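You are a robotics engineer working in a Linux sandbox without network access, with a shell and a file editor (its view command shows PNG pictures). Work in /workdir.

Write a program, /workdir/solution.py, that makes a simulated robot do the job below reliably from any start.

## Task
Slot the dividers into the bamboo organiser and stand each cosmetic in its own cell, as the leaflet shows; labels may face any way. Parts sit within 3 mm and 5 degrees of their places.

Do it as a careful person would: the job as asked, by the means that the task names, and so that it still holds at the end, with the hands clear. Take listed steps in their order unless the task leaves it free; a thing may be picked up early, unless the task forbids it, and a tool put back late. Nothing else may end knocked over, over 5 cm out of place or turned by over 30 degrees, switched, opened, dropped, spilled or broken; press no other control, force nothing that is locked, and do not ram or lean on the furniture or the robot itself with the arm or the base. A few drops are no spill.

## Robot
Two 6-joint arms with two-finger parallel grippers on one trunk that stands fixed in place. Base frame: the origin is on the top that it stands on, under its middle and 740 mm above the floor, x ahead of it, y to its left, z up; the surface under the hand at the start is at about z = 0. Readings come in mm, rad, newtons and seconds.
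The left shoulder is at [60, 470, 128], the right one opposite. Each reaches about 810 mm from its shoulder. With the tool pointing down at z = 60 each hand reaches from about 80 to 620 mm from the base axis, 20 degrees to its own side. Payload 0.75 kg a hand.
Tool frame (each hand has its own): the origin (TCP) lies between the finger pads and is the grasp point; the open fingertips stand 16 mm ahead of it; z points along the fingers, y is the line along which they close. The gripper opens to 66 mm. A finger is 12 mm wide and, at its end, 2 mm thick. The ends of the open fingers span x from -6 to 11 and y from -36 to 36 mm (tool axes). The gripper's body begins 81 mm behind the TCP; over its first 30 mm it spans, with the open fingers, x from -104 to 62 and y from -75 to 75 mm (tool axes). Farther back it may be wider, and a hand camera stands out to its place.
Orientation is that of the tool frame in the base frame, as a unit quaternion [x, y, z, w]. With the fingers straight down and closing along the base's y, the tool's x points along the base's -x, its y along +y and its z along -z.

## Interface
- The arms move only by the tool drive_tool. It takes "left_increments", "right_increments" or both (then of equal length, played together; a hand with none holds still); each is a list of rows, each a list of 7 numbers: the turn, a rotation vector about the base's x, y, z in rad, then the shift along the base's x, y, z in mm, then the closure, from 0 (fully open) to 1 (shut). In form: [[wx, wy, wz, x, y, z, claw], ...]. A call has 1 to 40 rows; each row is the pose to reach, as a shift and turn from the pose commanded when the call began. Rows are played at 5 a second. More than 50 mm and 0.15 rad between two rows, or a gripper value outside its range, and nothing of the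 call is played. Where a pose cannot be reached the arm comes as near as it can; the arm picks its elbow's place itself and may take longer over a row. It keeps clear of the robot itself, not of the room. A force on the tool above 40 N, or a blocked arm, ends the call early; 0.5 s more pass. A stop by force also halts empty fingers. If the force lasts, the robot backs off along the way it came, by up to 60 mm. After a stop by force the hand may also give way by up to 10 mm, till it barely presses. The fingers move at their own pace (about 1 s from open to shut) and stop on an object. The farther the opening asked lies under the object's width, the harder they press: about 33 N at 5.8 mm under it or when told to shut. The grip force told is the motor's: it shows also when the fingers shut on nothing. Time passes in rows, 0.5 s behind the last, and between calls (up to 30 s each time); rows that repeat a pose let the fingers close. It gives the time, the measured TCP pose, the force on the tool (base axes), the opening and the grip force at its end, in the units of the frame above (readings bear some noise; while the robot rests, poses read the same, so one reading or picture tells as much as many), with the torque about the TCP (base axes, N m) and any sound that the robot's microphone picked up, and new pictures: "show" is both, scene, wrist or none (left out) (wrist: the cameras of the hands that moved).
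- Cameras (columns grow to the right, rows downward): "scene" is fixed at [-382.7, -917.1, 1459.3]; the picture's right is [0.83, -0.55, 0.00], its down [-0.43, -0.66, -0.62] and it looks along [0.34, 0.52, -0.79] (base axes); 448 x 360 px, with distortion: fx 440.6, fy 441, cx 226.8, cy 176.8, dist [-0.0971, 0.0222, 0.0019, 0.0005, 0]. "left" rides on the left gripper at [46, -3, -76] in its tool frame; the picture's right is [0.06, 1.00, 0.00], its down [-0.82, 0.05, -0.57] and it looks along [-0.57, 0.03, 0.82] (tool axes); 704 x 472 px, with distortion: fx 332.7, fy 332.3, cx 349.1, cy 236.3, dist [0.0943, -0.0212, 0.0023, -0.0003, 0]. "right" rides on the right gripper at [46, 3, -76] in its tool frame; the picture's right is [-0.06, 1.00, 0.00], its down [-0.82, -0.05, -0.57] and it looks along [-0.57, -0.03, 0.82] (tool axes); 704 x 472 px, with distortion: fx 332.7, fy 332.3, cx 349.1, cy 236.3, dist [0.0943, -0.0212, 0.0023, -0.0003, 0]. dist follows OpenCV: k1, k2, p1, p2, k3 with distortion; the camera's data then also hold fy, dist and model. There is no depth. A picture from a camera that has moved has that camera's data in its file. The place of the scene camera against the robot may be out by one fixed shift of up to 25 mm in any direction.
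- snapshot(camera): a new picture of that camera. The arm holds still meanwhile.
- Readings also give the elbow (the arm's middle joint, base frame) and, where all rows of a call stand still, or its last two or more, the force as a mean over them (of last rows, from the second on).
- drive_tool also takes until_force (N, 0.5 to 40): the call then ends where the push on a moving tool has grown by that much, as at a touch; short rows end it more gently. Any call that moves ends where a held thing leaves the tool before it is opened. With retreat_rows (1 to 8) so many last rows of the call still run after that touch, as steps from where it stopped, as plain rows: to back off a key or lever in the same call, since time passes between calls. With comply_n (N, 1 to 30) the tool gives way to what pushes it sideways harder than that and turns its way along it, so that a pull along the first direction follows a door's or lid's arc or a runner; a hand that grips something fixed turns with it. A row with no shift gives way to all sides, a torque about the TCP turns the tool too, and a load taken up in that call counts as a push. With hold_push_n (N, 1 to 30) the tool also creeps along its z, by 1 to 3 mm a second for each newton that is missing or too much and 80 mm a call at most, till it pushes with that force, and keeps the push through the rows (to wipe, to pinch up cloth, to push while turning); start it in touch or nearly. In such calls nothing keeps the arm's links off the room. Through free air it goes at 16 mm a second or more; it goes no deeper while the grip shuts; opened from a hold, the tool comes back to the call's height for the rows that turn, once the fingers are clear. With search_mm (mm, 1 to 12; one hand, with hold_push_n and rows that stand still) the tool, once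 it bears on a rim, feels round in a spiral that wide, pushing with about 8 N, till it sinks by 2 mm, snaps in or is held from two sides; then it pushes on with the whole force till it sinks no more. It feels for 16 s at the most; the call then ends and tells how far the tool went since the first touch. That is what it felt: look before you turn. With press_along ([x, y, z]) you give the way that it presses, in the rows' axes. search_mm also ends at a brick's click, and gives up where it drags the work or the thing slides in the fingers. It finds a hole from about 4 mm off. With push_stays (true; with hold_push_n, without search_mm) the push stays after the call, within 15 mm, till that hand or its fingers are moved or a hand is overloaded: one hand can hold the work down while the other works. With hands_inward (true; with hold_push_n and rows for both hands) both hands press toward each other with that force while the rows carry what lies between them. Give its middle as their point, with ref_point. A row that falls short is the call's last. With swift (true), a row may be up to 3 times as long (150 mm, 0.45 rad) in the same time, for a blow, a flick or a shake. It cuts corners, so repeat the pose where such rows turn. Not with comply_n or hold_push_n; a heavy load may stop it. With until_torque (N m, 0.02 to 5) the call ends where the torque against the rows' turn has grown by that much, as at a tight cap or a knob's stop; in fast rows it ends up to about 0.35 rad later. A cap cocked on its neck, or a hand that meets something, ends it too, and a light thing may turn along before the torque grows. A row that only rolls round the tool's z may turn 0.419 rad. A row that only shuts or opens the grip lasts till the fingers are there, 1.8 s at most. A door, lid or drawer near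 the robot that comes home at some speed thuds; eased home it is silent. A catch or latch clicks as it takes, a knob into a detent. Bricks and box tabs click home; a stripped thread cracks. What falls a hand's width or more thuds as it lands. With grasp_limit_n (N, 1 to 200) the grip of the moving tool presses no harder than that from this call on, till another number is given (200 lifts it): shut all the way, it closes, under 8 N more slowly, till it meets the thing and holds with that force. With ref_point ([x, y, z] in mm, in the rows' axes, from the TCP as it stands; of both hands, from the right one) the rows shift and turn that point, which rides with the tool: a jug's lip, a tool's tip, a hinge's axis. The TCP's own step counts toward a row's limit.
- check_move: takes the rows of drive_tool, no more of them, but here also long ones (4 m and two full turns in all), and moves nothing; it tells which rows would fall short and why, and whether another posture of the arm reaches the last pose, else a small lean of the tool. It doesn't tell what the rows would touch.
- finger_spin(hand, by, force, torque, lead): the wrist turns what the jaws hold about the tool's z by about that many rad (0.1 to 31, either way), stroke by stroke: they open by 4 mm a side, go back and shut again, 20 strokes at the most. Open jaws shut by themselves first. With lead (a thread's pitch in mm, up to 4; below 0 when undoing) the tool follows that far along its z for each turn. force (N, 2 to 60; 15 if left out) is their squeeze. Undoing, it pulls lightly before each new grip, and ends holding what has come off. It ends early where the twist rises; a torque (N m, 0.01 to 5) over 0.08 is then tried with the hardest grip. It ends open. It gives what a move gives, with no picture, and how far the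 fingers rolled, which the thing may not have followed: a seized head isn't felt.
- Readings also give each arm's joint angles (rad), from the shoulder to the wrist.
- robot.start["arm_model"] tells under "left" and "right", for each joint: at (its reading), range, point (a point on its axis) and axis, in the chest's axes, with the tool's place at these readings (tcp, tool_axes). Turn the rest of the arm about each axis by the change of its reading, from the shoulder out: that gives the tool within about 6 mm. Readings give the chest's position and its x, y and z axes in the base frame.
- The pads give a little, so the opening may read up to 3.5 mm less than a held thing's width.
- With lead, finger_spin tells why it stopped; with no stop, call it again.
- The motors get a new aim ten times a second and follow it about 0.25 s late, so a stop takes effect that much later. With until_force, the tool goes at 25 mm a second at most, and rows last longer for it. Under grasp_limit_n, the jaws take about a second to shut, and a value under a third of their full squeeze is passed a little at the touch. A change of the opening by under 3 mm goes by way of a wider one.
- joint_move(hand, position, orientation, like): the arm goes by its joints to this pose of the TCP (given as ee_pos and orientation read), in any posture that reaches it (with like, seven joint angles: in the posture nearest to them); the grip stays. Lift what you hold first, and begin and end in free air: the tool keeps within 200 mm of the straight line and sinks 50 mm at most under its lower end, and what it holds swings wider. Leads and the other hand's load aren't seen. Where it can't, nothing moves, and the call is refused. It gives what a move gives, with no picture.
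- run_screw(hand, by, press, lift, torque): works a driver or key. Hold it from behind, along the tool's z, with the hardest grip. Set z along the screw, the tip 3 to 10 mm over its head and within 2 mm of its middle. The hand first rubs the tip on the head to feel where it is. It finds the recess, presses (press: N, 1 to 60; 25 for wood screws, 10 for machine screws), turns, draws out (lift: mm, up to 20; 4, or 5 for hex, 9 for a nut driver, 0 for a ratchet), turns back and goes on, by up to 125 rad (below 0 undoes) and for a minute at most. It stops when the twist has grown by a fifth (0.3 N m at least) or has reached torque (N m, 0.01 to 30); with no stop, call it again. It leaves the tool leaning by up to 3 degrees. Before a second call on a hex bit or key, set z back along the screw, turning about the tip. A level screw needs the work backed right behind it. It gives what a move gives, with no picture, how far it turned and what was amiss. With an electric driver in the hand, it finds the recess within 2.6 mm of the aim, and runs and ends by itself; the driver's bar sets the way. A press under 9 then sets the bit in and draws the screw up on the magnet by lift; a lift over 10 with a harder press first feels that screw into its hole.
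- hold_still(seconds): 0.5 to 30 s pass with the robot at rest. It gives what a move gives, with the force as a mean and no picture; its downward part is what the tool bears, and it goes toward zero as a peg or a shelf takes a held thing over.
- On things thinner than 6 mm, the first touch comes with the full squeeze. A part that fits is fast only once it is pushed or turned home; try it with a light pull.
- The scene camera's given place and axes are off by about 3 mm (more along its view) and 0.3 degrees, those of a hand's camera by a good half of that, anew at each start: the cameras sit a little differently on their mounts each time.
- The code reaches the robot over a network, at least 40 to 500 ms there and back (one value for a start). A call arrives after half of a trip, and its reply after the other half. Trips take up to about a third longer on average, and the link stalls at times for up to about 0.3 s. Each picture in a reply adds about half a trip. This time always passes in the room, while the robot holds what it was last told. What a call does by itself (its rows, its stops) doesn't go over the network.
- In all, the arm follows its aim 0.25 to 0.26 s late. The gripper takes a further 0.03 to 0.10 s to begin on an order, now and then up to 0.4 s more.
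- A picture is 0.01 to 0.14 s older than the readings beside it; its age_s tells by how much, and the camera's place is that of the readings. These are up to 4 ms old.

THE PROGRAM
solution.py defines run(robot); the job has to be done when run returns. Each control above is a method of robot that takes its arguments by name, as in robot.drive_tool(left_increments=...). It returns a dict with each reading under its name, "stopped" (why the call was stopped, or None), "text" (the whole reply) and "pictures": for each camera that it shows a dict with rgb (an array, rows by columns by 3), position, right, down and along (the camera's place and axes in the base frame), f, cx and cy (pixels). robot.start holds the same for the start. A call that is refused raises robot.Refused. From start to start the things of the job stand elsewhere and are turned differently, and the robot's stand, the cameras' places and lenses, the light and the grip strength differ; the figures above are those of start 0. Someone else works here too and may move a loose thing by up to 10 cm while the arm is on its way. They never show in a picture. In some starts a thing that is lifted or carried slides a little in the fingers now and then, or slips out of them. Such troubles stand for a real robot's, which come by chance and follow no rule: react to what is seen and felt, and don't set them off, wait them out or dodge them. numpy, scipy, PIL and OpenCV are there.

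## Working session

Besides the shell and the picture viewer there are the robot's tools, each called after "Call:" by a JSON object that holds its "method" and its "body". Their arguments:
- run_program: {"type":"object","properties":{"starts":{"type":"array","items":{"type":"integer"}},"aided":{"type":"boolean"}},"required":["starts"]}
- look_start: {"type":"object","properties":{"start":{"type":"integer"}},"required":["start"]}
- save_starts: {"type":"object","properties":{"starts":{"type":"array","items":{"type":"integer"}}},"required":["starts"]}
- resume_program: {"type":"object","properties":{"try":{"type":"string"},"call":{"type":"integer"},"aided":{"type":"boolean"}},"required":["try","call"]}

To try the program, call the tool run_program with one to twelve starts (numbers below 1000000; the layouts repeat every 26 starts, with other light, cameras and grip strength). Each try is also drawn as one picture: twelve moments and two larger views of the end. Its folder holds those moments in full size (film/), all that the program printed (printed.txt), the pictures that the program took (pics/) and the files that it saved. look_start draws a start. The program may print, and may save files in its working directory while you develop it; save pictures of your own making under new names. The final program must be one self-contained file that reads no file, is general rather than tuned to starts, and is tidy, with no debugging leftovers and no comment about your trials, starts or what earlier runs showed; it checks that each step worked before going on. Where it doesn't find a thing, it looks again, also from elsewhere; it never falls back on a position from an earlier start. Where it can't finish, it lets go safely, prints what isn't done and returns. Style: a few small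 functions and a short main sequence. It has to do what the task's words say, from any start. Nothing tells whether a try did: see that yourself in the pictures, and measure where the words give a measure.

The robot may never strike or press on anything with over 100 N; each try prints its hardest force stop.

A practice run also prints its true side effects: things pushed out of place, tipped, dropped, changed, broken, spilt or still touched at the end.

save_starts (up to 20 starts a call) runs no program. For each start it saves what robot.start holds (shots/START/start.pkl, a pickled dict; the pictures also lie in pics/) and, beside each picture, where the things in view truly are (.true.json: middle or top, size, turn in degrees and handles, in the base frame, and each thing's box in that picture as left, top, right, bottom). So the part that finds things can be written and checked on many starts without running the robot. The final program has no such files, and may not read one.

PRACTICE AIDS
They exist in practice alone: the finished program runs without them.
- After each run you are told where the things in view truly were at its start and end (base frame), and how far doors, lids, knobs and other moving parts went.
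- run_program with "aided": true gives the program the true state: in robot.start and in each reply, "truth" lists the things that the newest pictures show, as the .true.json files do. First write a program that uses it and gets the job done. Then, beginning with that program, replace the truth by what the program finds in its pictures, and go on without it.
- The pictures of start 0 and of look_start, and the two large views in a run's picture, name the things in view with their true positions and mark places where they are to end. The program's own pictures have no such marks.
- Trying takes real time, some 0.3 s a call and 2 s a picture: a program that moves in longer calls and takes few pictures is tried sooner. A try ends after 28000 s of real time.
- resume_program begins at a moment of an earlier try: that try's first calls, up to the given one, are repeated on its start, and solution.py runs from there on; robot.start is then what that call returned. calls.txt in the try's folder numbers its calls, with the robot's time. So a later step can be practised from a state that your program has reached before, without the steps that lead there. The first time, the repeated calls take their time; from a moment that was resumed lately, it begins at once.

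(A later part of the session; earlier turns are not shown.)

```bash
cd /workdir; cat src/g_scene.py src/h_plan.py
```

```text
# ---------------------------------------------------------------- the scene

SURE, LIKELY = 0.85, 0.72


class Scene:
    """What is known of the table: the fixtures, and where each loose thing is."""

    def __init__(self, arms, views):
        self.arms, (self.tray, self.board) = arms, calibrate(arms, views)
        sheet = [edge((-60, y, 0), (-60, y, 300), (0, -y / 210, 0), 10) for y in (-210, 210)] + [edge((-60, -210, 0), (-60, 210, 0), (0, 0, 1), 10)]
        lip = np.vstack([rectangle(121, 90, 6, step=6), rectangle(114, 83, 6, -1, step=6)])
        leaflet = Block("leaflet", self.board @ shift(172, 0, 5.7) @ turn("y", deg(30)) @ shift(60), (120, 420, 300), np.vstack(sheet))
        rim = Block("tub", self.board @ shift(74, -519, 84), (242, 180, 6), lip[(np.abs(lip[:, 0, :2]) < (96, 65)).any(1)])
        for thing in leaflet, rim:
            refit(thing, views, [], (0, 0, 0.02, 4, 4, 0), (7, 5, 3, 2))
        self.backdrops = [leaflet, rim] + [Block("tub", rim.pose @ shift(z=-84), size) for size in ((228, 166, 90), (200, 140, 135))]
        self.floors = [Block("table", shift(z=-100), (4000, 4000, 100)), Block("board", self.board, (289, 730, FELT)),
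                       Block("organiser", self.tray, (144, 188, FLOOR))]
        self.fixtures = self.backdrops + self.floors + [
            Block("organiser", self.tray @ shift(x, y), (144 if y else 8, 188 if x else 8, RIM)) for x, y in ((68, 0), (-68, 0), (0, 90), (0, -90))] + [
            Block("wall", self.board @ shift(y=680), (2000, 200, 1500)), Round("trunk", shift(), [(0, 700, 52, 52, None)])] + [
            Round("shoulder", shift(60, y), [(0, 12, 105, 105, None), (12, 180, 68, 68, None)]) for y in (-470, 470)]
        self.loose = []

    def others(self, *things):
        return [other for other in self.fixtures + self.loose if other not in things]

    def partner(self, arm):
        return self.arms[arm is self.arms[0]]

    def study(self, view):
        view.tints = tints(view, self.board)
        view.likeness = likeness(view, self.floors[1], self.backdrops)
        return view

    def ground(self, points):
        """The height of whatever a thing would stand on there."""
        return np.max([(np.abs(carry(inv(floor.pose), points)[..., :2]) < floor.half[:2]).all(-1) * (floor.pose[2, 3] + floor.height)
                       for floor in self.floors], 0)

    def track(self, views):
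        """Follow the organiser, which slides when it is nudged, with all that it holds. Returns its displacement."""
        rim = Block("rim", self.tray, (0, 0, 2 * RIM), TRAY_OUTLINE)
        if refit(rim, views, self.others(), (0, 0, 0.01, 1.5, 1.5, 0.7), (8, 6, 4, 3, 2)).mean() < 0.3:
            return np.eye(4)
        moved = shift(z=-rim.pose[2, 3]) @ rim.pose @ inv(self.tray)
        for thing in self.others():
            if thing.name == "organiser" or norm((inv(self.tray) @ thing.pose)[:3, 3] / (64, 86, 8) - (0, 0, 2), np.inf) < 1:
                thing.pose = moved @ thing.pose
        self.tray = moved @ self.tray
        return moved

    def confirm(self, thing, views):
        """Whether the pictures show a thing where it is thought to be; if so, its pose is refined."""
        known, sway = thing.pose, 0.03 * (leaning(thing.pose) > 0.01)
        if refit(thing, views, self.others(thing), (sway, sway, 0.03, 2.5, 2.5, 30 * sway), (8, 6, 4, 3, 2)).mean() < 0.4:
            thing.pose = known
        return thing.pose is not known

    def grounded(self, thing, poses):
        """The poses of a cosmetic let down to the ground, and made upright where they nearly are."""
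        middle = shift(z=thing.height / 2)
        upright = shift(*(poses @ middle)[:, :3, 3].T) @ inv(middle)
        poses = np.where(leaning(poses)[:, None, None] < deg(12), upright, poses)
        rings = carry(poses, np.r_[0, thing.profile[0, 1:]][:, None] * [0, 0, 1])
        return shift(z=(self.ground(rings) + thing.profile[1] * np.sin(leaning(poses))[:, None] - rings[..., 2]).max(1)) @ poses

    def best_pose(self, thing, poses, views):
        """The pose that best matches a cosmetic's colours, after some rounds of shaking the best of the given ones."""
        chance, middle, others = np.random.default_rng(0), shift(z=thing.height / 2), self.others(thing)
        for size in 0.7 ** np.arange(6):
            poses = self.grounded(thing, poses)
            room = clearance(others, carry(poses, np.linspace(10, thing.height - 10, 5)[:, None] * [0, 0, 1])).min(1)
            scores = colour_match(thing, poses, views) - 0.02 * np.maximum(7 - room, 0)
            best = poses[scores.argmax()]
            sway = 0.2 * (leaning(best) > 0.01)
            shakes = chance.normal(size=(80, 6)) * [sway, sway, 0, 5, 5, 5] * size * (np.arange(80) > 0)[:, None]
            poses = best @ middle @ twist(shakes) @ inv(middle)
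        return scores.max(), best

    def pin_down(self, thing, views):
        """Fit a cosmetic to its edges, trying either end up unless it stands. Returns how sure the fit is."""
        starts, spread, found = [thing.pose], (0, 0, 0, 3, 3, 0), []
        if leaning(thing.pose) > 0.01:
            ends = np.array([np.eye(4), shift(z=thing.height) @ turn("x", np.pi)])
            starts, spread = (thing.pose @ ends[:, None] @ shift(z=[-4.0, 0, 4])).reshape(-1, 4, 4), (0.1, 0.1, 0.1, 3, 3, 1.5)
        scores = colour_match(thing, np.array(starts), views)
        for thing.pose in np.array(starts)[scores > scores.max() - 0.2]:
            share = refit(thing, views, self.others(thing), spread, (6, 4, 3, 2)).mean()
            found.append((share + 0.5 * colour_match(thing, thing.pose[None], views)[0], ring_match(thing, views), thing.pose))
        note("pin", thing.name, np.array([f[:2] for f in found]).ravel())
        sureness, _, thing.pose = max(found, key=lambda one: one[0] + 2 * one[1])
        return sureness

    def find_cosmetic(self, thing, spots, votes, views):
        """Look for a cosmetic, standing, lying or leaning, at the spots that have its colour. Returns how sure it is."""
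        levels = np.flatnonzero(spots[0, 0, :, 2] < thing.height)
        standing = votes[:, :, levels, colour_at(thing, spots[0, 0, levels, 2] - FELT / 2)].sum(-1)
        low, high = thing.sections[thing.name.endswith("lipstick")][:2]
        attitudes = turn("z", deg(np.arange(0, 360, 20.0)))[:, None] @ turn("y", deg([25, 45, 65, 90]))
        seats = (attitudes[:, :, None] @ shift(z=-np.linspace(low + 6, high - 6, 4))).reshape(-1, 4, 4)
        found = []
        for upright, fallen in zip(peaks(spots[:, :, 0], standing, 8), peaks(spots[:, :, :6], votes[:, :, :6, colour_at(thing, low + 1)], 8)):
            for spot, poses in (upright, shift(*upright)[None]), (fallen, shift(*fallen) @ seats):
                near = [view for view in views if view.covers(spot)]
                thing.pose = self.best_pose(thing, poses, near)[1]
                found.append((self.pin_down(thing, near), thing.pose))
                if found[-1][0] > SURE:
                    break
            sureness, thing.pose = max(found, key=lambda one: one[0])
            if sureness > SURE:
                break
        votes[thing.distance(spots) < 4] = 0
        return sureness

    def find_cosmetics(self, things, views):
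        """Search the whole table for these cosmetics, the plain-coloured ones last. Returns those that are not seen."""
        self.loose = [thing for thing in self.loose if thing not in things]
        spots = np.moveaxis(np.mgrid[20:680:6.0, -540:480:6, 12:100:8], 0, -1)
        votes, missing = colour_votes(views, spots) * (clearance(self.others(), spots) > 3)[..., None], []
        for thing in sorted(things, key=lambda one: one.sections[1][4] in ("gold", "brown") or one.sections[0][4] == "white"):
            (self.loose if self.find_cosmetic(thing, spots, votes, views) > LIKELY else missing).append(thing)
        return missing

    def find_dividers(self, views):
        """The dividers that stand on the board, the long ones first."""
        across, along = np.arange(-150, 150.0), np.arange(-370, 370.0)
        grid = carry(self.board, np.stack(np.broadcast_arrays(across, along[:, None], FELT + 32), -1))
        wood, seen = 0, 0.5
        for view in views:
            pixels = view.project(grid)
            warmth = np.clip((view.tints[..., 0] - view.tints[..., 1] - 0.1) / 0.3, 0, 1)
            wood, seen = wood + sample(warmth * view.free, pixels), seen + sample(view.free, pixels)
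        wood, found = np.float32((wood / seen) ** 3 * (clearance(self.fixtures, grid) > 15)), []
        for kind, length in [("long", 171)] * 2 + [("short", 127)] * 3:
            score = 1.3 * cv2.blur(wood, (5, length)) - 0.3 * cv2.blur(wood, (5, length + 30))
            row, column = np.unravel_index(score.argmax(), score.shape)
            wood[:, max(column - 15, 0):column + 16] = 0
            found.append(Divider(kind, self.board @ flat(across[column], along[row], deg(90), FELT)))
        for thing in found:
            if refit(thing, views, found + self.fixtures, (0, 0, 0.02, 2, 5, 0), (6, 4, 3, 2, 2)).mean() < 0.35:
                raise Trouble(f"a {thing.name} is not to be seen")
        return found


def leaning(pose):
    return np.arccos(np.clip(pose[..., 2, 2], -1, 1))
# ---------------------------------------------------------------- planning

BITE = shift(3, 0, 10)
LIFT, STAND_OFF, PLAY = 55.0, 50.0, 7.0
GOOD, FAIR = 26.0, 16.0
# The hand behind the fingers as balls (x, y, z, radius): its rail, its camera, its bracket and the wrist.
BODY = np.array([(x, y, -87, 21) for x in (-20, 10) for y in np.linspace(-62, 62, 9)] + [(32, 0, -90, 18), (51, 0, -81, 19)]
                + [(x, y, -117, 32) for x in (-55, -75, -95) for y in (-6, 6)] + [(0, 0, z, 42) for z in (-120, -150, -180, -210)])


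def hand_balls(gap):
    z = np.array([16.7, 11, 5, -2, -10, -20, -30, -42, -55, -68])
    near, far, inner, outer = (np.interp(z, (-68, -55, -40, -20, 0, 16.7), sizes) for sizes in (
        (-30, -27, -22, -14.6, -7.3, -1.2), (28, 26, 22, 15.3, 12, 9.1), (8, 6.5, 5, 3.2, 1.5, 0), (45, 29, 27, 19, 10, 2)))
    return np.vstack([np.c_[x, side * (gap / 2 + y), z, np.clip(-z / 20, 0, 4)]
                      for x in (near, (near + far) / 2, far) for y in (inner, outer) for side in (-1, 1)] + [BODY])


def arm_balls(arm, q, balls):
    """Centres and radii of the balls that ride on the tool, and of those that stand for the forearm."""
    elbow, wrist, tool = arm.links(q)
    forearm = np.linspace(elbow[..., :3, 3], wrist[..., :3, 3], 6, axis=-2)
    return np.concatenate([carry(tool, balls[:, :3]), forearm], -2), np.r_[balls[:, 3], 75, 50, 45, 45, 45, 45]


def room(arm, q, balls, things):
    """How far the arm, and the balls that ride on its tool, keep from the things."""
    centres, radii = arm_balls(arm, q, balls)
    return (clearance(things, centres) - radii).min(-1)


class Limb:
    """An arm at rest, as an obstacle for the other one."""

    def __init__(self, arm):
        self.centres, self.radii = arm_balls(arm, arm.q, np.vstack([BODY, [(0, y, z, 28) for y in (-35, 35) for z in (-45, -8)]]))

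    def distance(self, points):
        return (norm(points[..., None, :] - self.centres, axis=-1) - self.radii).min(-1)


def lift_off(scene, thing):
    """The shift that lifts a thing clear: straight up, unless something overhangs it."""
    angles = deg(np.arange(0, 360, 45))
    ways = np.vstack([(0, 0, LIFT), np.c_[18 * np.cos(angles), 18 * np.sin(angles), np.full(8, LIFT)]])
    points = carry(thing.pose, thing.shell) + ways[:, None, None] * np.array([0.4, 0.7, 1])[:, None, None]
    free = np.minimum(clearance(scene.others(thing, *scene.floors), points).min((1, 2)), 8)
    return shift(*ways[np.argmax(free + 5 * (np.arange(9) == 0)) if isinstance(thing, Cosmetic) else 0])


def rate(scene, arm, thing, pose, grips, gap, lift, ignore=()):
    """For each grip on a thing at this pose: the best spin about the thing's axis, and its score (below 0: no way)."""
    tools = (pose @ thing.spins @ grips[:, None]).reshape(-1, 4, 4)
    stations = [tools, tools @ shift(z=-STAND_OFF), lift @ tools, tools @ shift(z=-STAND_OFF / 2), shift(*lift[:3, 3] / 2) @ tools]
    q = arm.joints_for(np.array(stations))
    itself = copy(thing)
    itself.pose = pose
    near = [other for other in scene.others(thing, *scene.floors, *ignore) if other.distance(pose[None, :3, 3])[0] < 330 or other.name == "wall"]
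    reach, slant = slack(q).min(0), np.degrees(leaning(tools @ DOWN))
    free = np.where((reach > 0.03) & (slant < 62), 14.0, -1.0)
    for number, angles in enumerate(q):
        left = free > 0
        touchable = scene.floors + [itself] * (number in (0, 3))
        clear = room(arm, angles[left], hand_balls(gap), touchable) > 1.5
        free[left] = np.minimum(free[left], np.where(clear, room(arm, angles[left], hand_balls(gap), near) - 2, -1))
    score = np.where(free > 0, 10 + 6 * np.sqrt(np.abs(free)) + 40 * np.minimum(reach, 0.25) - slant / 6 - slant ** 2 / 600, -1).reshape(len(grips), -1)
    return thing.spins[score.argmax(1)], score.max(1)


Move = namedtuple("Move", "score arm width spin grip goal lift")


def plan(scene, arms, thing, goal, start=None, ignore=()):
    """The best way for one hand to take a thing to the goal; None if there is none."""
    moves = []
    start, lift = (thing.pose, lift_off(scene, thing)) if start is None else (start, shift(z=LIFT))
    for arm in arms:
        for place, width, dislike in thing.holds:
            grips = shift(*place) @ turn("y", deg(np.arange(-130, 131, 10.0))) @ DOWN @ inv(BITE)
            spins, taking = rate(scene, arm, thing, start, grips, width + 2 * PLAY, lift, ignore)
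            grips, spins, taking = grips[taking > 0], spins[taking > 0], taking[taking > 0]
            if len(grips):
                turns, leaving = rate(scene, arm, thing, goal, grips, width + PLAY + 2, shift(z=LIFT), ignore)
                moves += [Move(0.6 * min(one, two) + 0.2 * (one + two) - dislike, arm, width, spin, grip, goal @ end, lift)
                          for one, two, grip, spin, end in zip(taking, leaving, grips, spins, turns) if two > 0]
    return max(moves, key=lambda move: move.score, default=None)


def free_spots(scene, arms, thing, goal):
    """Level places with room to stand a thing on its way to the goal, the best first."""
    spots = np.moveaxis(np.mgrid[110:560:10.0, -400:400:10, 30:31], 0, -1)[:, :, 0]
    ground = scene.ground(spots)
    level = np.all([scene.ground(spots + (x, y, 0)) == ground for x in (-22, 22) for y in (-22, 22)], 0) & (ground < FLOOR)
    merit = np.minimum(clearance(scene.others(thing, *scene.floors), spots), 85) - 999 * ~level - 99 * (clearance(scene.stands, spots) < 40)
    for place in thing.pose, goal:
        arm = min(arms, key=lambda one: norm(one.shoulder[:2, 3] - place[:2, 3]))
        distance = norm(spots[..., :2] - arm.shoulder[:2, 3], axis=-1)
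        merit -= 0.4 * np.maximum(np.abs(distance - 380) - 110, 0) + 0.02 * norm(spots - place[:3, 3], axis=-1)
    return [shift(*spot[:2], scene.ground(spot[None])[0]) for spot in peaks(spots, merit, 8, 55)]


def stopovers(scene, arms, thing, goal):
    """Poses to leave a thing in, each with the pose to take it to next and a handicap.

    A fallen thing that can only be gripped from straight above is first laid down somewhere more open.
    """
    spots = free_spots(scene, arms, thing, goal)
    yield from ((spot, goal, 0) for spot in spots)
    if leaning(thing.pose) > 0.01:
        for spot, yaw in product(spots[:5], deg(np.arange(0, 360, 45))):
            lying = scene.grounded(thing, (spot @ turn("z", yaw) @ turn("y", deg(90)) @ shift(z=-thing.height / 2))[None])[0]
            if np.ptp(scene.ground(carry(lying, 1.2 * thing.shell - (0, 0, 10)))) == 0:
                yield lying, spot, 5


def by_way_of_spot(scene, arms, thing, goal, onward=True):
    """The best move to a place from which a thing can go on, and the score of the worse of the two legs."""
    best = None, -np.inf
    for stop, then, handicap in stopovers(scene, arms, thing, goal):
        if best[1] > GOOD - handicap:
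            break
        first = plan(scene, arms, thing, stop)
        second = plan(scene, arms, thing, then, stop) if first and onward else first
        if second and min(first.score, second.score) - handicap > best[1]:
            best = first, min(first.score, second.score) - handicap
    return best


def next_move(scene, arms, thing, goal, movable):
    """What to move next, and how, to get a thing to its goal: directly, by way of a free spot, or after clearing the way."""
    direct = plan(scene, arms, thing, goal)
    if direct and direct.score > GOOD:
        return thing, direct
    first, score = by_way_of_spot(scene, arms, thing, goal) if isinstance(thing, Cosmetic) else (None, -np.inf)
    if direct and direct.score > max(score - 5, FAIR):
        return thing, direct
    if score > FAIR:
        return thing, first
    sites = np.array([thing.pose[:3, 3], goal[:3, 3]]) + (0, 0, 40)
    for other in sorted((one for one in movable if one is not thing), key=lambda one: one.distance(sites).min())[:4]:
        freed = plan(scene, arms, thing, goal, ignore=[other])
        if freed and freed.score > (direct.score + 3 if direct else 0) and (aside := by_way_of_spot(scene, arms, other, other.pose, False)[0]):
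            return other, aside
    if direct or first:
        return thing, direct or first
    raise Trouble(f"there is no way to move the {thing.name}")


def exits(arm, q):
    """Joint angles above the given ones from which to travel on, the best first."""
    tool = arm.tool_at(q)
    aside = np.vstack([(0, 0)] + [size * np.array([np.cos(angle), np.sin(angle)]) for size in (50, 100, 160) for angle in deg(np.arange(0, 360, 30))])
    ways = np.array([(x, y, max(height - tool[2, 3], 0)) for height in (240, 200, 160, 0) for x, y in aside])
    ways = ways[np.argsort(norm(ways[:, :2], axis=1) - 1.5 * ways[:, 2], kind="stable")]
    angles = arm.joints_for(shift(*ways.T) @ tool)
    return angles[(slack(angles) > 0.02) & (np.abs(angles - q).max(1) < 1.5)]


def route(scene, arm, goal, balls, load=None):
    """Joint angles that lead up from where the arm is, across and down to the goal, clear of everything."""
    things = scene.others(load) + [Limb(scene.partner(arm))]

    def clear(start, end, margin):
        count = int(max(norm((arm.tool_at(start) - arm.tool_at(end))[:3, 3]) / 10, np.abs(end - start).max() / 0.08)) + 2
        return room(arm, np.linspace(start, end, count), balls, things).min() > margin

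    for wish in (22, 14, 8, 3):
        ends = [(q, min(wish, room(arm, q, balls, things) - 1.5)) for q in (arm.q, goal)]
        ups, downs = (list(islice((via for via in exits(arm, q) if clear(q, via, margin)), 4)) for q, margin in ends)
        for middle in [], [arm.joints_for(stance(300, -250 * arm.sign, 260, 0, 0))]:
            for up, down in product(ups, downs):
                way = [up, *middle, down]
                if all(clear(start, end, wish) for start, end in zip(way, way[1:])):
                    note("route", wish, len(middle), arm.tool_at(up)[:3, 3], arm.tool_at(down)[:3, 3])
                    return [*way, goal]
    raise Trouble(f"the {arm.side} arm has no free way")


def stance(x, y, z, yaw, tilt):
    return flat(x, y, deg(yaw), z) @ turn("y", deg(tilt)) @ DOWN
```

```bash
cd /workdir; cat src/i_handle.py src/z_main.py; cat dev/wrap.py dev/lib.py dev/build.py dev/x5.py dev/pics.py
```

```text
# ---------------------------------------------------------------- handling

def travel(scene, arm, tool, gap=None, load=None):
    """Take the hand up, across and down to a pose; with a gap, the fingers go to it once they are up."""
    balls = hand_balls(gap or arm.gap)
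    if load:
        balls = np.vstack([balls, np.c_[carry(inv(arm.tool) @ load.pose, load.shell), np.zeros(len(load.shell))]])
    way = route(scene, arm, arm.joints_for(tool), balls, load)
    if gap and abs(gap - arm.gap) > 1:
        arm.follow([way.pop(0)], 30, 0)
        arm.closure = 1 - gap / OPENING
    arm.follow(way, 30, 0)


def parking(arm):
    return stance(390, -370 * arm.sign, 280, 0, 0)


def stand_by(scene, arm, watch=False):
    """Take an idle hand out of the way, or to where its camera sees into the organiser from the side."""
    rest = scene.tray @ stance(-165, -195 * arm.sign, 190, 50 * arm.sign, -10) if watch else parking(arm)
    if norm(step_between(rest, arm.tool) * LEVER) > 40:
        travel(scene, arm, rest, OPENING)


class Transfer:
    """One hand taking one thing to the goal of a move. held is the thing's pose in the tool's frame."""

    def __init__(self, scene, thing, move):
        self.scene, self.thing, self.move, self.arm = scene, thing, move, move.arm
        self.seat, self.held = inv(scene.tray) @ move.goal, inv(move.grip)

    @property
    def goal(self):
        return self.scene.tray @ self.seat

    def tool_for(self, offset):
        """Where the tool has to be for the thing to have this offset from its goal, in the goal's axes."""
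        return self.goal @ offset @ inv(self.held)

    def above(self, height):
        return shift(z=height) @ self.tool_for(np.eye(4))

    def holding(self):
        return max(self.move.width - 6, 1.5) < self.arm.gap < self.move.width + 3

    def between_pads(self, held):
        """The nearest way of holding in which the thing lies flat between the pads."""
        nominal = inv(self.move.grip)
        return stepped(nominal, step_between(nominal, held) * [0, 1, 0, 1, 0, 1])

    def take(self):
        """Look at the thing from close by, grip it and lift it."""
        scene, thing, move, arm = self.scene, self.thing, self.move, self.arm
        grip = move.spin @ move.grip
        travel(scene, arm, thing.pose @ grip @ shift(z=-STAND_OFF), move.width + 2 * PLAY)
        if not scene.confirm(thing, [arm.look()]):
            raise Trouble(f"the {thing.name} is not where it was")
        arm.glide(thing.pose @ grip, 10)
        arm.settle(thing.pose @ grip, 1.8)
        arm.set_gap(0)
        note("gripped", thing.name, arm.gap, move.width, step_between(thing.pose @ grip, arm.tool) * SHOW, arm.force)
        if not self.holding():
            raise Trouble(f"the fingers missed the {thing.name}")
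        self.held = self.between_pads(inv(arm.tool) @ thing.pose @ move.spin)
        arm.glide(move.lift @ arm.tool, 9, 0)

    def bring(self):
        """Carry the thing to above its goal."""
        self.thing.pose = self.arm.tool @ self.held
        travel(self.scene, self.arm, self.above(LIFT), load=self.thing)
        self.thing.pose = self.arm.tool @ self.held

    def inspect(self, view):
        """See how the thing sits in the fingers, in which it may have slid or turned."""
        thing, bite, found = self.thing, self.arm.tool @ BITE, []
        for angle, across, along in product((0, -1, 1, -2, 2), (0, -1, 1), (0, 1)):
            thing.pose = bite @ shift(3 * across, 0, 4 * along) @ turn("y", 0.1 * angle) @ inv(BITE) @ self.held
            share = refit(thing, [view], self.scene.others(thing), (0.005, 0.06, 0.005, 2, 0.3, 2), (9, 6, 4, 3, 2), bite, quiet=True)[0]
            found.append((share - 0.01 * (abs(angle) + abs(across) + along), thing.pose))
        share, pose = max(found, key=lambda one: one[0])
        note("in hand", thing.name, share, found[0][0], step_between(np.eye(4), inv(bite) @ pose @ inv(self.held) @ BITE) * SHOW, self.arm.gap)
        if share > 0.35:
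            self.held = inv(self.arm.tool) @ pose
        thing.pose = self.arm.tool @ self.held

    def stand_down(self):
        """Let a cosmetic down on its goal. Returns whether it got there."""
        arm, view = self.arm, self.arm.look()
        self.inspect(view)
        self.scene.track([view])
        for height, within in (42, 3), (6, 1.2):
            arm.glide(self.above(height), 7)
            arm.settle(self.above(height), within)
        note("above", step_between(self.above(0), arm.tool) * SHOW, arm.force)
        arm.glide(self.above(-2), 3, 0)
        note("down", step_between(self.above(0), arm.tool) * SHOW, arm.force)
        return arm.tool[2, 3] < self.above(5)[2, 3]

    def watch(self):
        """Measure the divider against the organiser with the other hand's camera."""
        self.thing.pose, view = self.arm.tool @ self.held, self.scene.partner(self.arm).look()
        self.held = inv(self.arm.tool) @ self.scene.track([view]) @ self.arm.tool @ self.held
        self.inspect(view)
        note("watched", step_between(self.goal, self.thing.pose) * SHOW)

    def slot_in(self):
        """Dip one end of a divider into its groove, push it to the wall, level it and press it home. Returns whether it went."""
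        arm, thing = self.arm, self.thing
        self.held = self.between_pads(self.held)
        self.scene.track([arm.look()])
        self.watch()
        along, height, dip = np.array([(-1.8, 43, 7.5), (-1.4, 37, 7.5), (2.4, 35, 7.5), (2.2, 25, 0)]).T
        ways = [self.tool_for(shift(side * along, 0, height) @ turn("y", side * dip / thing.half[0])) for side in (-1, 1)]
        way = max(ways, key=lambda tools: slack(arm.joints_for(tools)).min())
        arm.glide(way[0], 7)
        arm.settle(way[0], 1)
        for tool in way[1:]:
            note("slot", step_between(self.goal, arm.tool @ self.held) * SHOW, arm.force)
            arm.glide(tool, 3, 0)
        note("slot", step_between(self.goal, arm.tool @ self.held) * SHOW, arm.force)
        self.watch()
        if carry(thing.pose, thing.shell[[0, -3]])[:, 2].max() > RIM - 2.5:
            return False
        arm.glide(self.above(-4), 3, 0)
        note("home", step_between(self.goal, arm.tool @ self.held) * SHOW, arm.force)
        return arm.tool[2, 3] < self.above(2.5)[2, 3]

    def release(self):
        """Let go, draw back and see where the thing has stayed."""
        arm, thing = self.arm, self.thing
        arm.glide(shift(z=-0.5) @ arm.tool, 3, 0)
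        let_go(arm, self.move.width + PLAY + 2)
        thing.pose, view = self.goal, arm.look()
        self.scene.track([view])
        seen = self.scene.confirm(thing, [view])
        note("PLACED", thing.name, seen, step_between(self.goal, thing.pose) * SHOW)
        if not seen:
            raise Trouble(f"the {thing.name} has not stayed where it was put")

    def perform(self):
        divider = isinstance(self.thing, Divider)
        stand_by(self.scene, self.scene.partner(self.arm), divider)
        self.take()
        self.bring()
        for _ in range(5):
            if not self.holding():
                raise Trouble(f"the {self.thing.name} has slipped out")
            if self.slot_in() if divider else self.stand_down():
                return self.release()
            note("BLOCKED")
            self.arm.glide(shift(z=self.above(LIFT)[2, 3] - self.arm.tool[2, 3]) @ self.arm.tool, 7, 0)
        raise SystemError("blocked")


def let_go(arm, gap):
    arm.set_gap(gap)
    arm.glide(arm.tool @ shift(z=-STAND_OFF), 9, 0)
# ---------------------------------------------------------------- the job

# Where each hand's camera looks over the table from: x, y, z, yaw and tilt.
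SURVEY = {
    "left": [(130, 140, 260, -30, 10), (150, 90, 230, -105, 0), (120, 160, 230, -15, 0), (180, 150, 250, 55, 0),
             (470, 300, 220, -105, 0), (420, 280, 260, -165, 10), (430, 80, 280, 180, 25)],
    "right": [(130, -170, 240, 30, 10), (140, -150, 220, 90, 5), (100, -210, 220, -30, 0), (440, -110, 280, -90, 15),
              (390, -70, 230, -45, 5), (150, -340, 270, 45, 10), (460, -410, 230, 75, 0), (430, -340, 280, 120, 10), (350, -400, 230, 150, 5)]}


def survey(arms):
    """Pictures of the whole table. Both hands have to be up, and end parked."""
    views = []
    for arm, places in (arms[1], []), (arms[0], SURVEY["left"]), (arms[1], SURVEY["right"]):
        for place in places:
            arm.follow([arm.joints_for(stance(*place))], 35, 0)
            views.append(arm.look())
        arm.follow([arm.joints_for(parking(arm))], 35, 0)
    return views


def seats_for(dividers, cosmetics):
    """Where in the organiser the leaflet wants each thing, in its order."""
    slots = [flat(x, 0, deg(90), FLOOR) for x in (PITCH / 2, -PITCH / 2)] + [flat(0, y, 0, FLOOR) for y in (-PITCH, 0, PITCH)]
    cells = [shift(PITCH * (1 - k // 4), PITCH * (1.5 - k % 4), FLOOR) for k in range(len(cosmetics))]
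    return dict(zip(dividers + cosmetics, slots + cells))


def misplaced(thing, goal):
    """How far a thing's middle is from its place; a tilt counts by what it adds at the ends."""
    middle = shift(z=thing.height / 2)
    return norm((thing.pose @ middle - goal @ middle)[:3, 3]) + 40 * leaning(thing.pose)


def take_stock(scene, arms):
    """Look over the table again and find whatever is no longer where it was."""
    for arm in arms:
        if arm.closure == 1:
            let_go(arm, arm.gap + PLAY + 2)
        stand_by(scene, arm)
    views = [scene.study(view) for view in survey(arms)]
    scene.track(views)
    gone = [thing for thing in scene.loose if not scene.confirm(thing, views)]
    note("gone", [thing.name for thing in gone])
    if any(isinstance(thing, Divider) for thing in gone):
        raise SystemError("divider gone")
    if gone and (missing := scene.find_cosmetics(gone, views)):
        raise SystemError(str([thing.name for thing in missing]))


def run(robot):
    arms = [Arm(robot, side) for side in ("left", "right")]
    views = survey(arms)
    scene = Scene(arms, views)
    views = [scene.study(view) for view in views]
    dividers, cosmetics = scene.find_dividers(views), [Cosmetic(name) for name in COSMETICS]
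    scene.loose, scene.stands = list(dividers), [Block("stand", thing.pose, (110, 20, 12)) for thing in dividers]
    missing = scene.find_cosmetics(cosmetics, views)
    note("missing", [thing.name for thing in missing])
    seats, troubles = seats_for(dividers, cosmetics), 0
    for _ in range(32):
        goals = {thing: scene.tray @ seat for thing, seat in seats.items()}
        todo = [thing for thing in goals if misplaced(thing, goals[thing]) > 2.2]
        if not todo:
            break
        try:
            thing, move = next_move(scene, arms, todo[0], goals[todo[0]], [one for one in todo if one in cosmetics])
            note("MOVE", thing.name, move.arm.side, move.score, thing.pose[:3, 3], move.goal[:3, 3], np.degrees(leaning(np.array([thing.pose, thing.pose @ move.spin @ move.grip @ DOWN, move.goal @ move.grip @ DOWN]))))
            Transfer(scene, thing, move).perform()
        except Trouble as trouble:
            print("Trouble:", trouble)
            note("TROUBLE", trouble)
            troubles += 1
            if troubles > 3:
                break
            take_stock(scene, arms)
    take_stock(scene, arms)
    note("final", np.array([misplaced(thing, scene.tray @ seats[thing]) for thing in goals]))


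# ---------------------------------------------------------------- development log
import pickle as _pickle, time as _time, traceback as _traceback
_run = run


def _packed(reply):
    out = dict(reply)
    out["pictures"] = {k: {**p, "rgb": cv2.imencode(".png", p["rgb"])[1]} for k, p in (reply.get("pictures") or {}).items()}
    return out


def _unpacked(reply):
    return {**reply, "pictures": {k: {**p, "rgb": cv2.imdecode(p["rgb"], 1)} for k, p in reply["pictures"].items()}}


class _Logged:
    def __init__(self, robot):
        self._robot, self.start, self.Refused, self.calls, self.old = robot, robot.start, robot.Refused, [], []
        if RESUME:
            past = _pickle.load(open("/workdir/runs/%s/log.pkl" % RESUME[0], "rb"))
            self.start, self.old = _unpacked(past["start"]), past["calls"][:RESUME[1]]

    def __getattr__(self, name):
        def call(**args):
            if len(self.calls) < len(self.old):
                old = self.old[len(self.calls)]
                assert old[0] == name, ("replay differs", len(self.calls), old[0], name)
                self.calls.append(old)
                return _unpacked(old[2])
            reply = getattr(self._robot, name)(**args)
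            self.calls.append((name, args, _packed(reply)))
            return reply
        return call


_NOTES = []


SHOW = np.array([57.3, 57.3, 57.3, 1, 1, 1])


def note(*words, skip=False):
    if skip: return
    _NOTES.append("[%d] " % len(_LOG.calls) + " ".join(np.array2string(w, precision=2, suppress_small=True, max_line_width=250) if isinstance(w, np.ndarray) else "%.2f" % w if isinstance(w, float) else str(w) for w in words))


def run(robot):
    global _LOG
    _LOG = _Logged(robot)
    began = _time.process_time(), _time.time()
    try:
        _run(_LOG)
    except Exception:
        _NOTES.append(_traceback.format_exc())
        print(_traceback.format_exc()[-200:])
    finally:
        print("calls %d pics %d cpu %.0f real %.0f" % (len(_LOG.calls), sum(len(c[2]["pictures"]) for c in _LOG.calls), _time.process_time() - began[0], _time.time() - began[1]))
        _pickle.dump(dict(start=_packed(robot.start), calls=_LOG.calls), open("log.pkl", "wb"))
        open("notes.txt", "w").write("\n".join(_NOTES) + "\n")
import glob,sys,pickle,json,os
sys.path.insert(0,'/workdir/dev')
for _f in sorted(glob.glob('/workdir/src/[a-y]_*.py')): exec(compile(open(_f).read(),_f,'exec'))
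np.set_printoptions(precision=2,suppress=True,linewidth=200)
class Fake:
    def __init__(s,start): s.start=start
def shot(n): return pickle.load(open(f'/workdir/shots/{n}/start.pkl','rb'))
def unpack(r):
    r=dict(r); r['pictures']={k:{**p,'rgb':cv2.imdecode(p['rgb'],1)} for k,p in r['pictures'].items()}; return r
def log(run):
    return pickle.load(open(f'/workdir/runs/{run}/log.pkl','rb'))
SHOW=np.array([57.3,57.3,57.3,1,1,1])
def note(*w,skip=False):
    if os.environ.get('V') and not skip: print(*[np.round(x,2) if isinstance(x,(float,np.ndarray)) else x for x in w])
class End(Exception): pass
class Replay:
    class Refused(Exception): pass
    def __init__(s,run):
        d=log(run); s.start=unpack(d['start']); s.calls=d['calls']; s.n=0
    def __getattr__(s,name):
        def call(**k):
            if s.n>=len(s.calls): raise End
            nm,a,r=s.calls[s.n]; s.n+=1
            assert nm==name,(s.n,nm,name)
            return unpack(r)
        return call
RUNS=['008_start0','008_start17']+['009_start%d'%n for n in (1,2,4,6,10,11,14,15,19,20,21,23)]
def survey_views(run,allv=False):
    d=log(run); F=Fake(unpack(d['start'])); arms=[Arm(F,s) for s in('left','right')]; views=[]
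    for nm,a,r in d['calls']:
        if nm=='snapshot':
            A=arms[a['camera']=='right']; F.snapshot=lambda camera,r=r:unpack(r); views.append(A.look())
        else:
            for A in arms: A.read(r)
    if run.startswith('008') and not allv: views=views[:7]+views[13:22]
    return arms,views
def truth(n):
    out={}
    for m in (n%26,n%26+26):
      for f in glob.glob(f'/workdir/shots/{m}/pics/*.true.json'):
        if m!=n%26 and n<26: continue
        for t in json.load(open(f))['things']:
            if 'divider' in t['name']: out.setdefault('dividers',set()).add(tuple(t['centre']))
            else: out[t['name']]=t
    return out
def calibrated(run,allv=False):
    arms,views=survey_views(run,allv); tray,board,A=pickle.load(open('/workdir/dev/calib.pkl','rb'))[run]
    for a,e in zip(arms,A): a.error=e
    for v in views: v.align()
    return arms,views,tray,board
NAMES=['primer bottle','face mist','lip gloss','kabuki brush','red lipstick','pink lipstick','orange lipstick','blush stick','blue nail varnish','green nail varnish','yellow nail varnish']
def true_tray(n):
    d=min(truth(n)['dividers']); return flat(295+50*round((d[0]+92-295)/50),d[1]-245,0) if len(truth(n)['dividers'])<5 and (d[0]-203)%50==0 or len(truth(n)['dividers'])==5 else None
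def rectified(v,O,U,W,ur,wr,S,grid=10,gam=.7):
    u=np.arange(ur[0],ur[1],1/S); w=np.arange(wr[1],wr[0],-1/S); P=np.array(O)+u[None,:,None]*np.array(U)+w[:,None,None]*np.array(W)
    im=cv2.remap(np.uint8(255*(v.rgb[:,:,::-1]/255)**gam),v.project(P.reshape(-1,3)).reshape(len(w),len(u),2).astype(np.float32),None,cv2.INTER_CUBIC); ov=im.copy()
    if grid:
      for a in range(int(np.ceil(ur[0]/grid))*grid,ur[1],grid):
        x=int(round((a-ur[0])*S)); cv2.line(ov,(x,0),(x,im.shape[0]),(0,255,255))
      for a in range(int(np.ceil(wr[0]/grid))*grid,wr[1],grid):
        y=int(round((wr[1]-a)*S)); cv2.line(ov,(0,y),(im.shape[1],y),(0,255,255)); cv2.putText(im,str(a),(0,y+3),0,.33,(0,255,0))
    return cv2.addWeighted(im,.8,ov,.2,0)
def load(run):
    """arms, scene (no loose things), {call number: view}, {call number: reply}"""
    d=log(run); F=Fake(unpack(d['start'])); arms=[Arm(F,s) for s in('left','right')]; V={}
    for n,(nm,a,r) in enumerate(d['calls'],1):
        if nm=='snapshot':
            A=arms[a['camera']=='right']; F.snapshot=lambda camera,r=r:unpack(r); V[n]=A.look()
        else:
            for A in arms:
                if A.side+'_increments' in a: A.read(r)
    first=list(V.values())[:16]; f=f'/workdir/runs/{run}/calib.pkl'; g=globals(); real=g['calibrate']
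    if not os.path.exists(f): pickle.dump((*real(arms,first),[a.error for a in arms]),open(f,'wb'))
    tray,board,E=pickle.load(open(f,'rb'))
    for a,e in zip(arms,E): a.error=e
    for v in V.values(): v.align()
    g['calibrate']=lambda a,v:(tray,board); S=Scene(arms,first); g['calibrate']=real
    return arms,S,V,{n:c[2] for n,c in enumerate(d['calls'],1)}
def drawn(v,things,others=(),box=None,s=1):
    im=cv2.resize(np.uint8(255*(v.rgb[:,:,::-1]/255)**.7),None,fx=s,fy=s,interpolation=cv2.INTER_CUBIC)
    for t in things:
        m=t.outline((inv(v.camera)@t.pose)[None])[0][:,0]; m=m[in_sight(v,carry(v.camera,m),[t,*others])]
        for p in (v.pixels(m)+.5)*s-.5: cv2.circle(im,tuple(np.int32(np.round(p))),1,(0,255,0),-1)
    im=im[::-1,::-1]
    return im.copy() if box is None else im[int(box[1]*s):int(box[3]*s),int(box[0]*s):int(box[2]*s)].copy()
"""build.py [main file] [--final]: concatenate the modules into solution.py"""
import sys,glob,re
args=[a for a in sys.argv[1:] if a[0]!='-']
files=sorted(glob.glob('/workdir/src/[a-y]_*.py'))+[args[0] if args else '/workdir/src/z_main.py']
text='\n\n\n'.join(open(f).read().strip('\n') for f in files)+'\n'
if '--final' in sys.argv: text=re.sub(r'(?m)^ *note\(.*\n','',text)
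else:
    res=[a[9:].split(':') for a in sys.argv if a.startswith('--resume=')]
    text+='RESUME = %r\n'%((res[0][0],int(res[0][1])) if res else None,)+open('/workdir/dev/wrap.py').read()
compile(text,'solution.py','exec'); open('/workdir/solution.py','w').write(text); print(len(text.splitlines()),'lines')
from lib import *
from mont import mont
d=log(sys.argv[1]); x,y,w,h,s=map(int,sys.argv[2].split(',')); ims=[]
for k in map(int,sys.argv[4:]):
    im=list(unpack(d['calls'][k-1][2])['pictures'].values())[0]['rgb'][::-1,::-1,::-1]
    im=cv2.resize(np.uint8(255*(im[y:y+h,x:x+w]/255)**.7),None,fx=s,fy=s,interpolation=cv2.INTER_CUBIC); cv2.putText(im,str(k),(5,25),0,.8,(0,255,255),2); ims.append(im)
mont(ims,'/workdir/v/p.png',int(sys.argv[3]),1,False)
"""pics.py RUN cols scale call-numbers...: montage of the snapshots at/before those call numbers"""
from lib import *
from mont import mont
d=log(sys.argv[1]); ims=[]
for k in map(int,sys.argv[4:]):
    while not d['calls'][k-1][2]['pictures']: k-=1
    for p in unpack(d['calls'][k-1][2])['pictures'].values():
        im=np.uint8(255*(p['rgb'][::-1,::-1,::-1]/255)**.7).copy(); cv2.putText(im,str(k),(5,25),0,.8,(0,255,255),2); ims.append(im)
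mont(ims,'/workdir/v/p.png',int(sys.argv[2]),float(sys.argv[3]),False)
```

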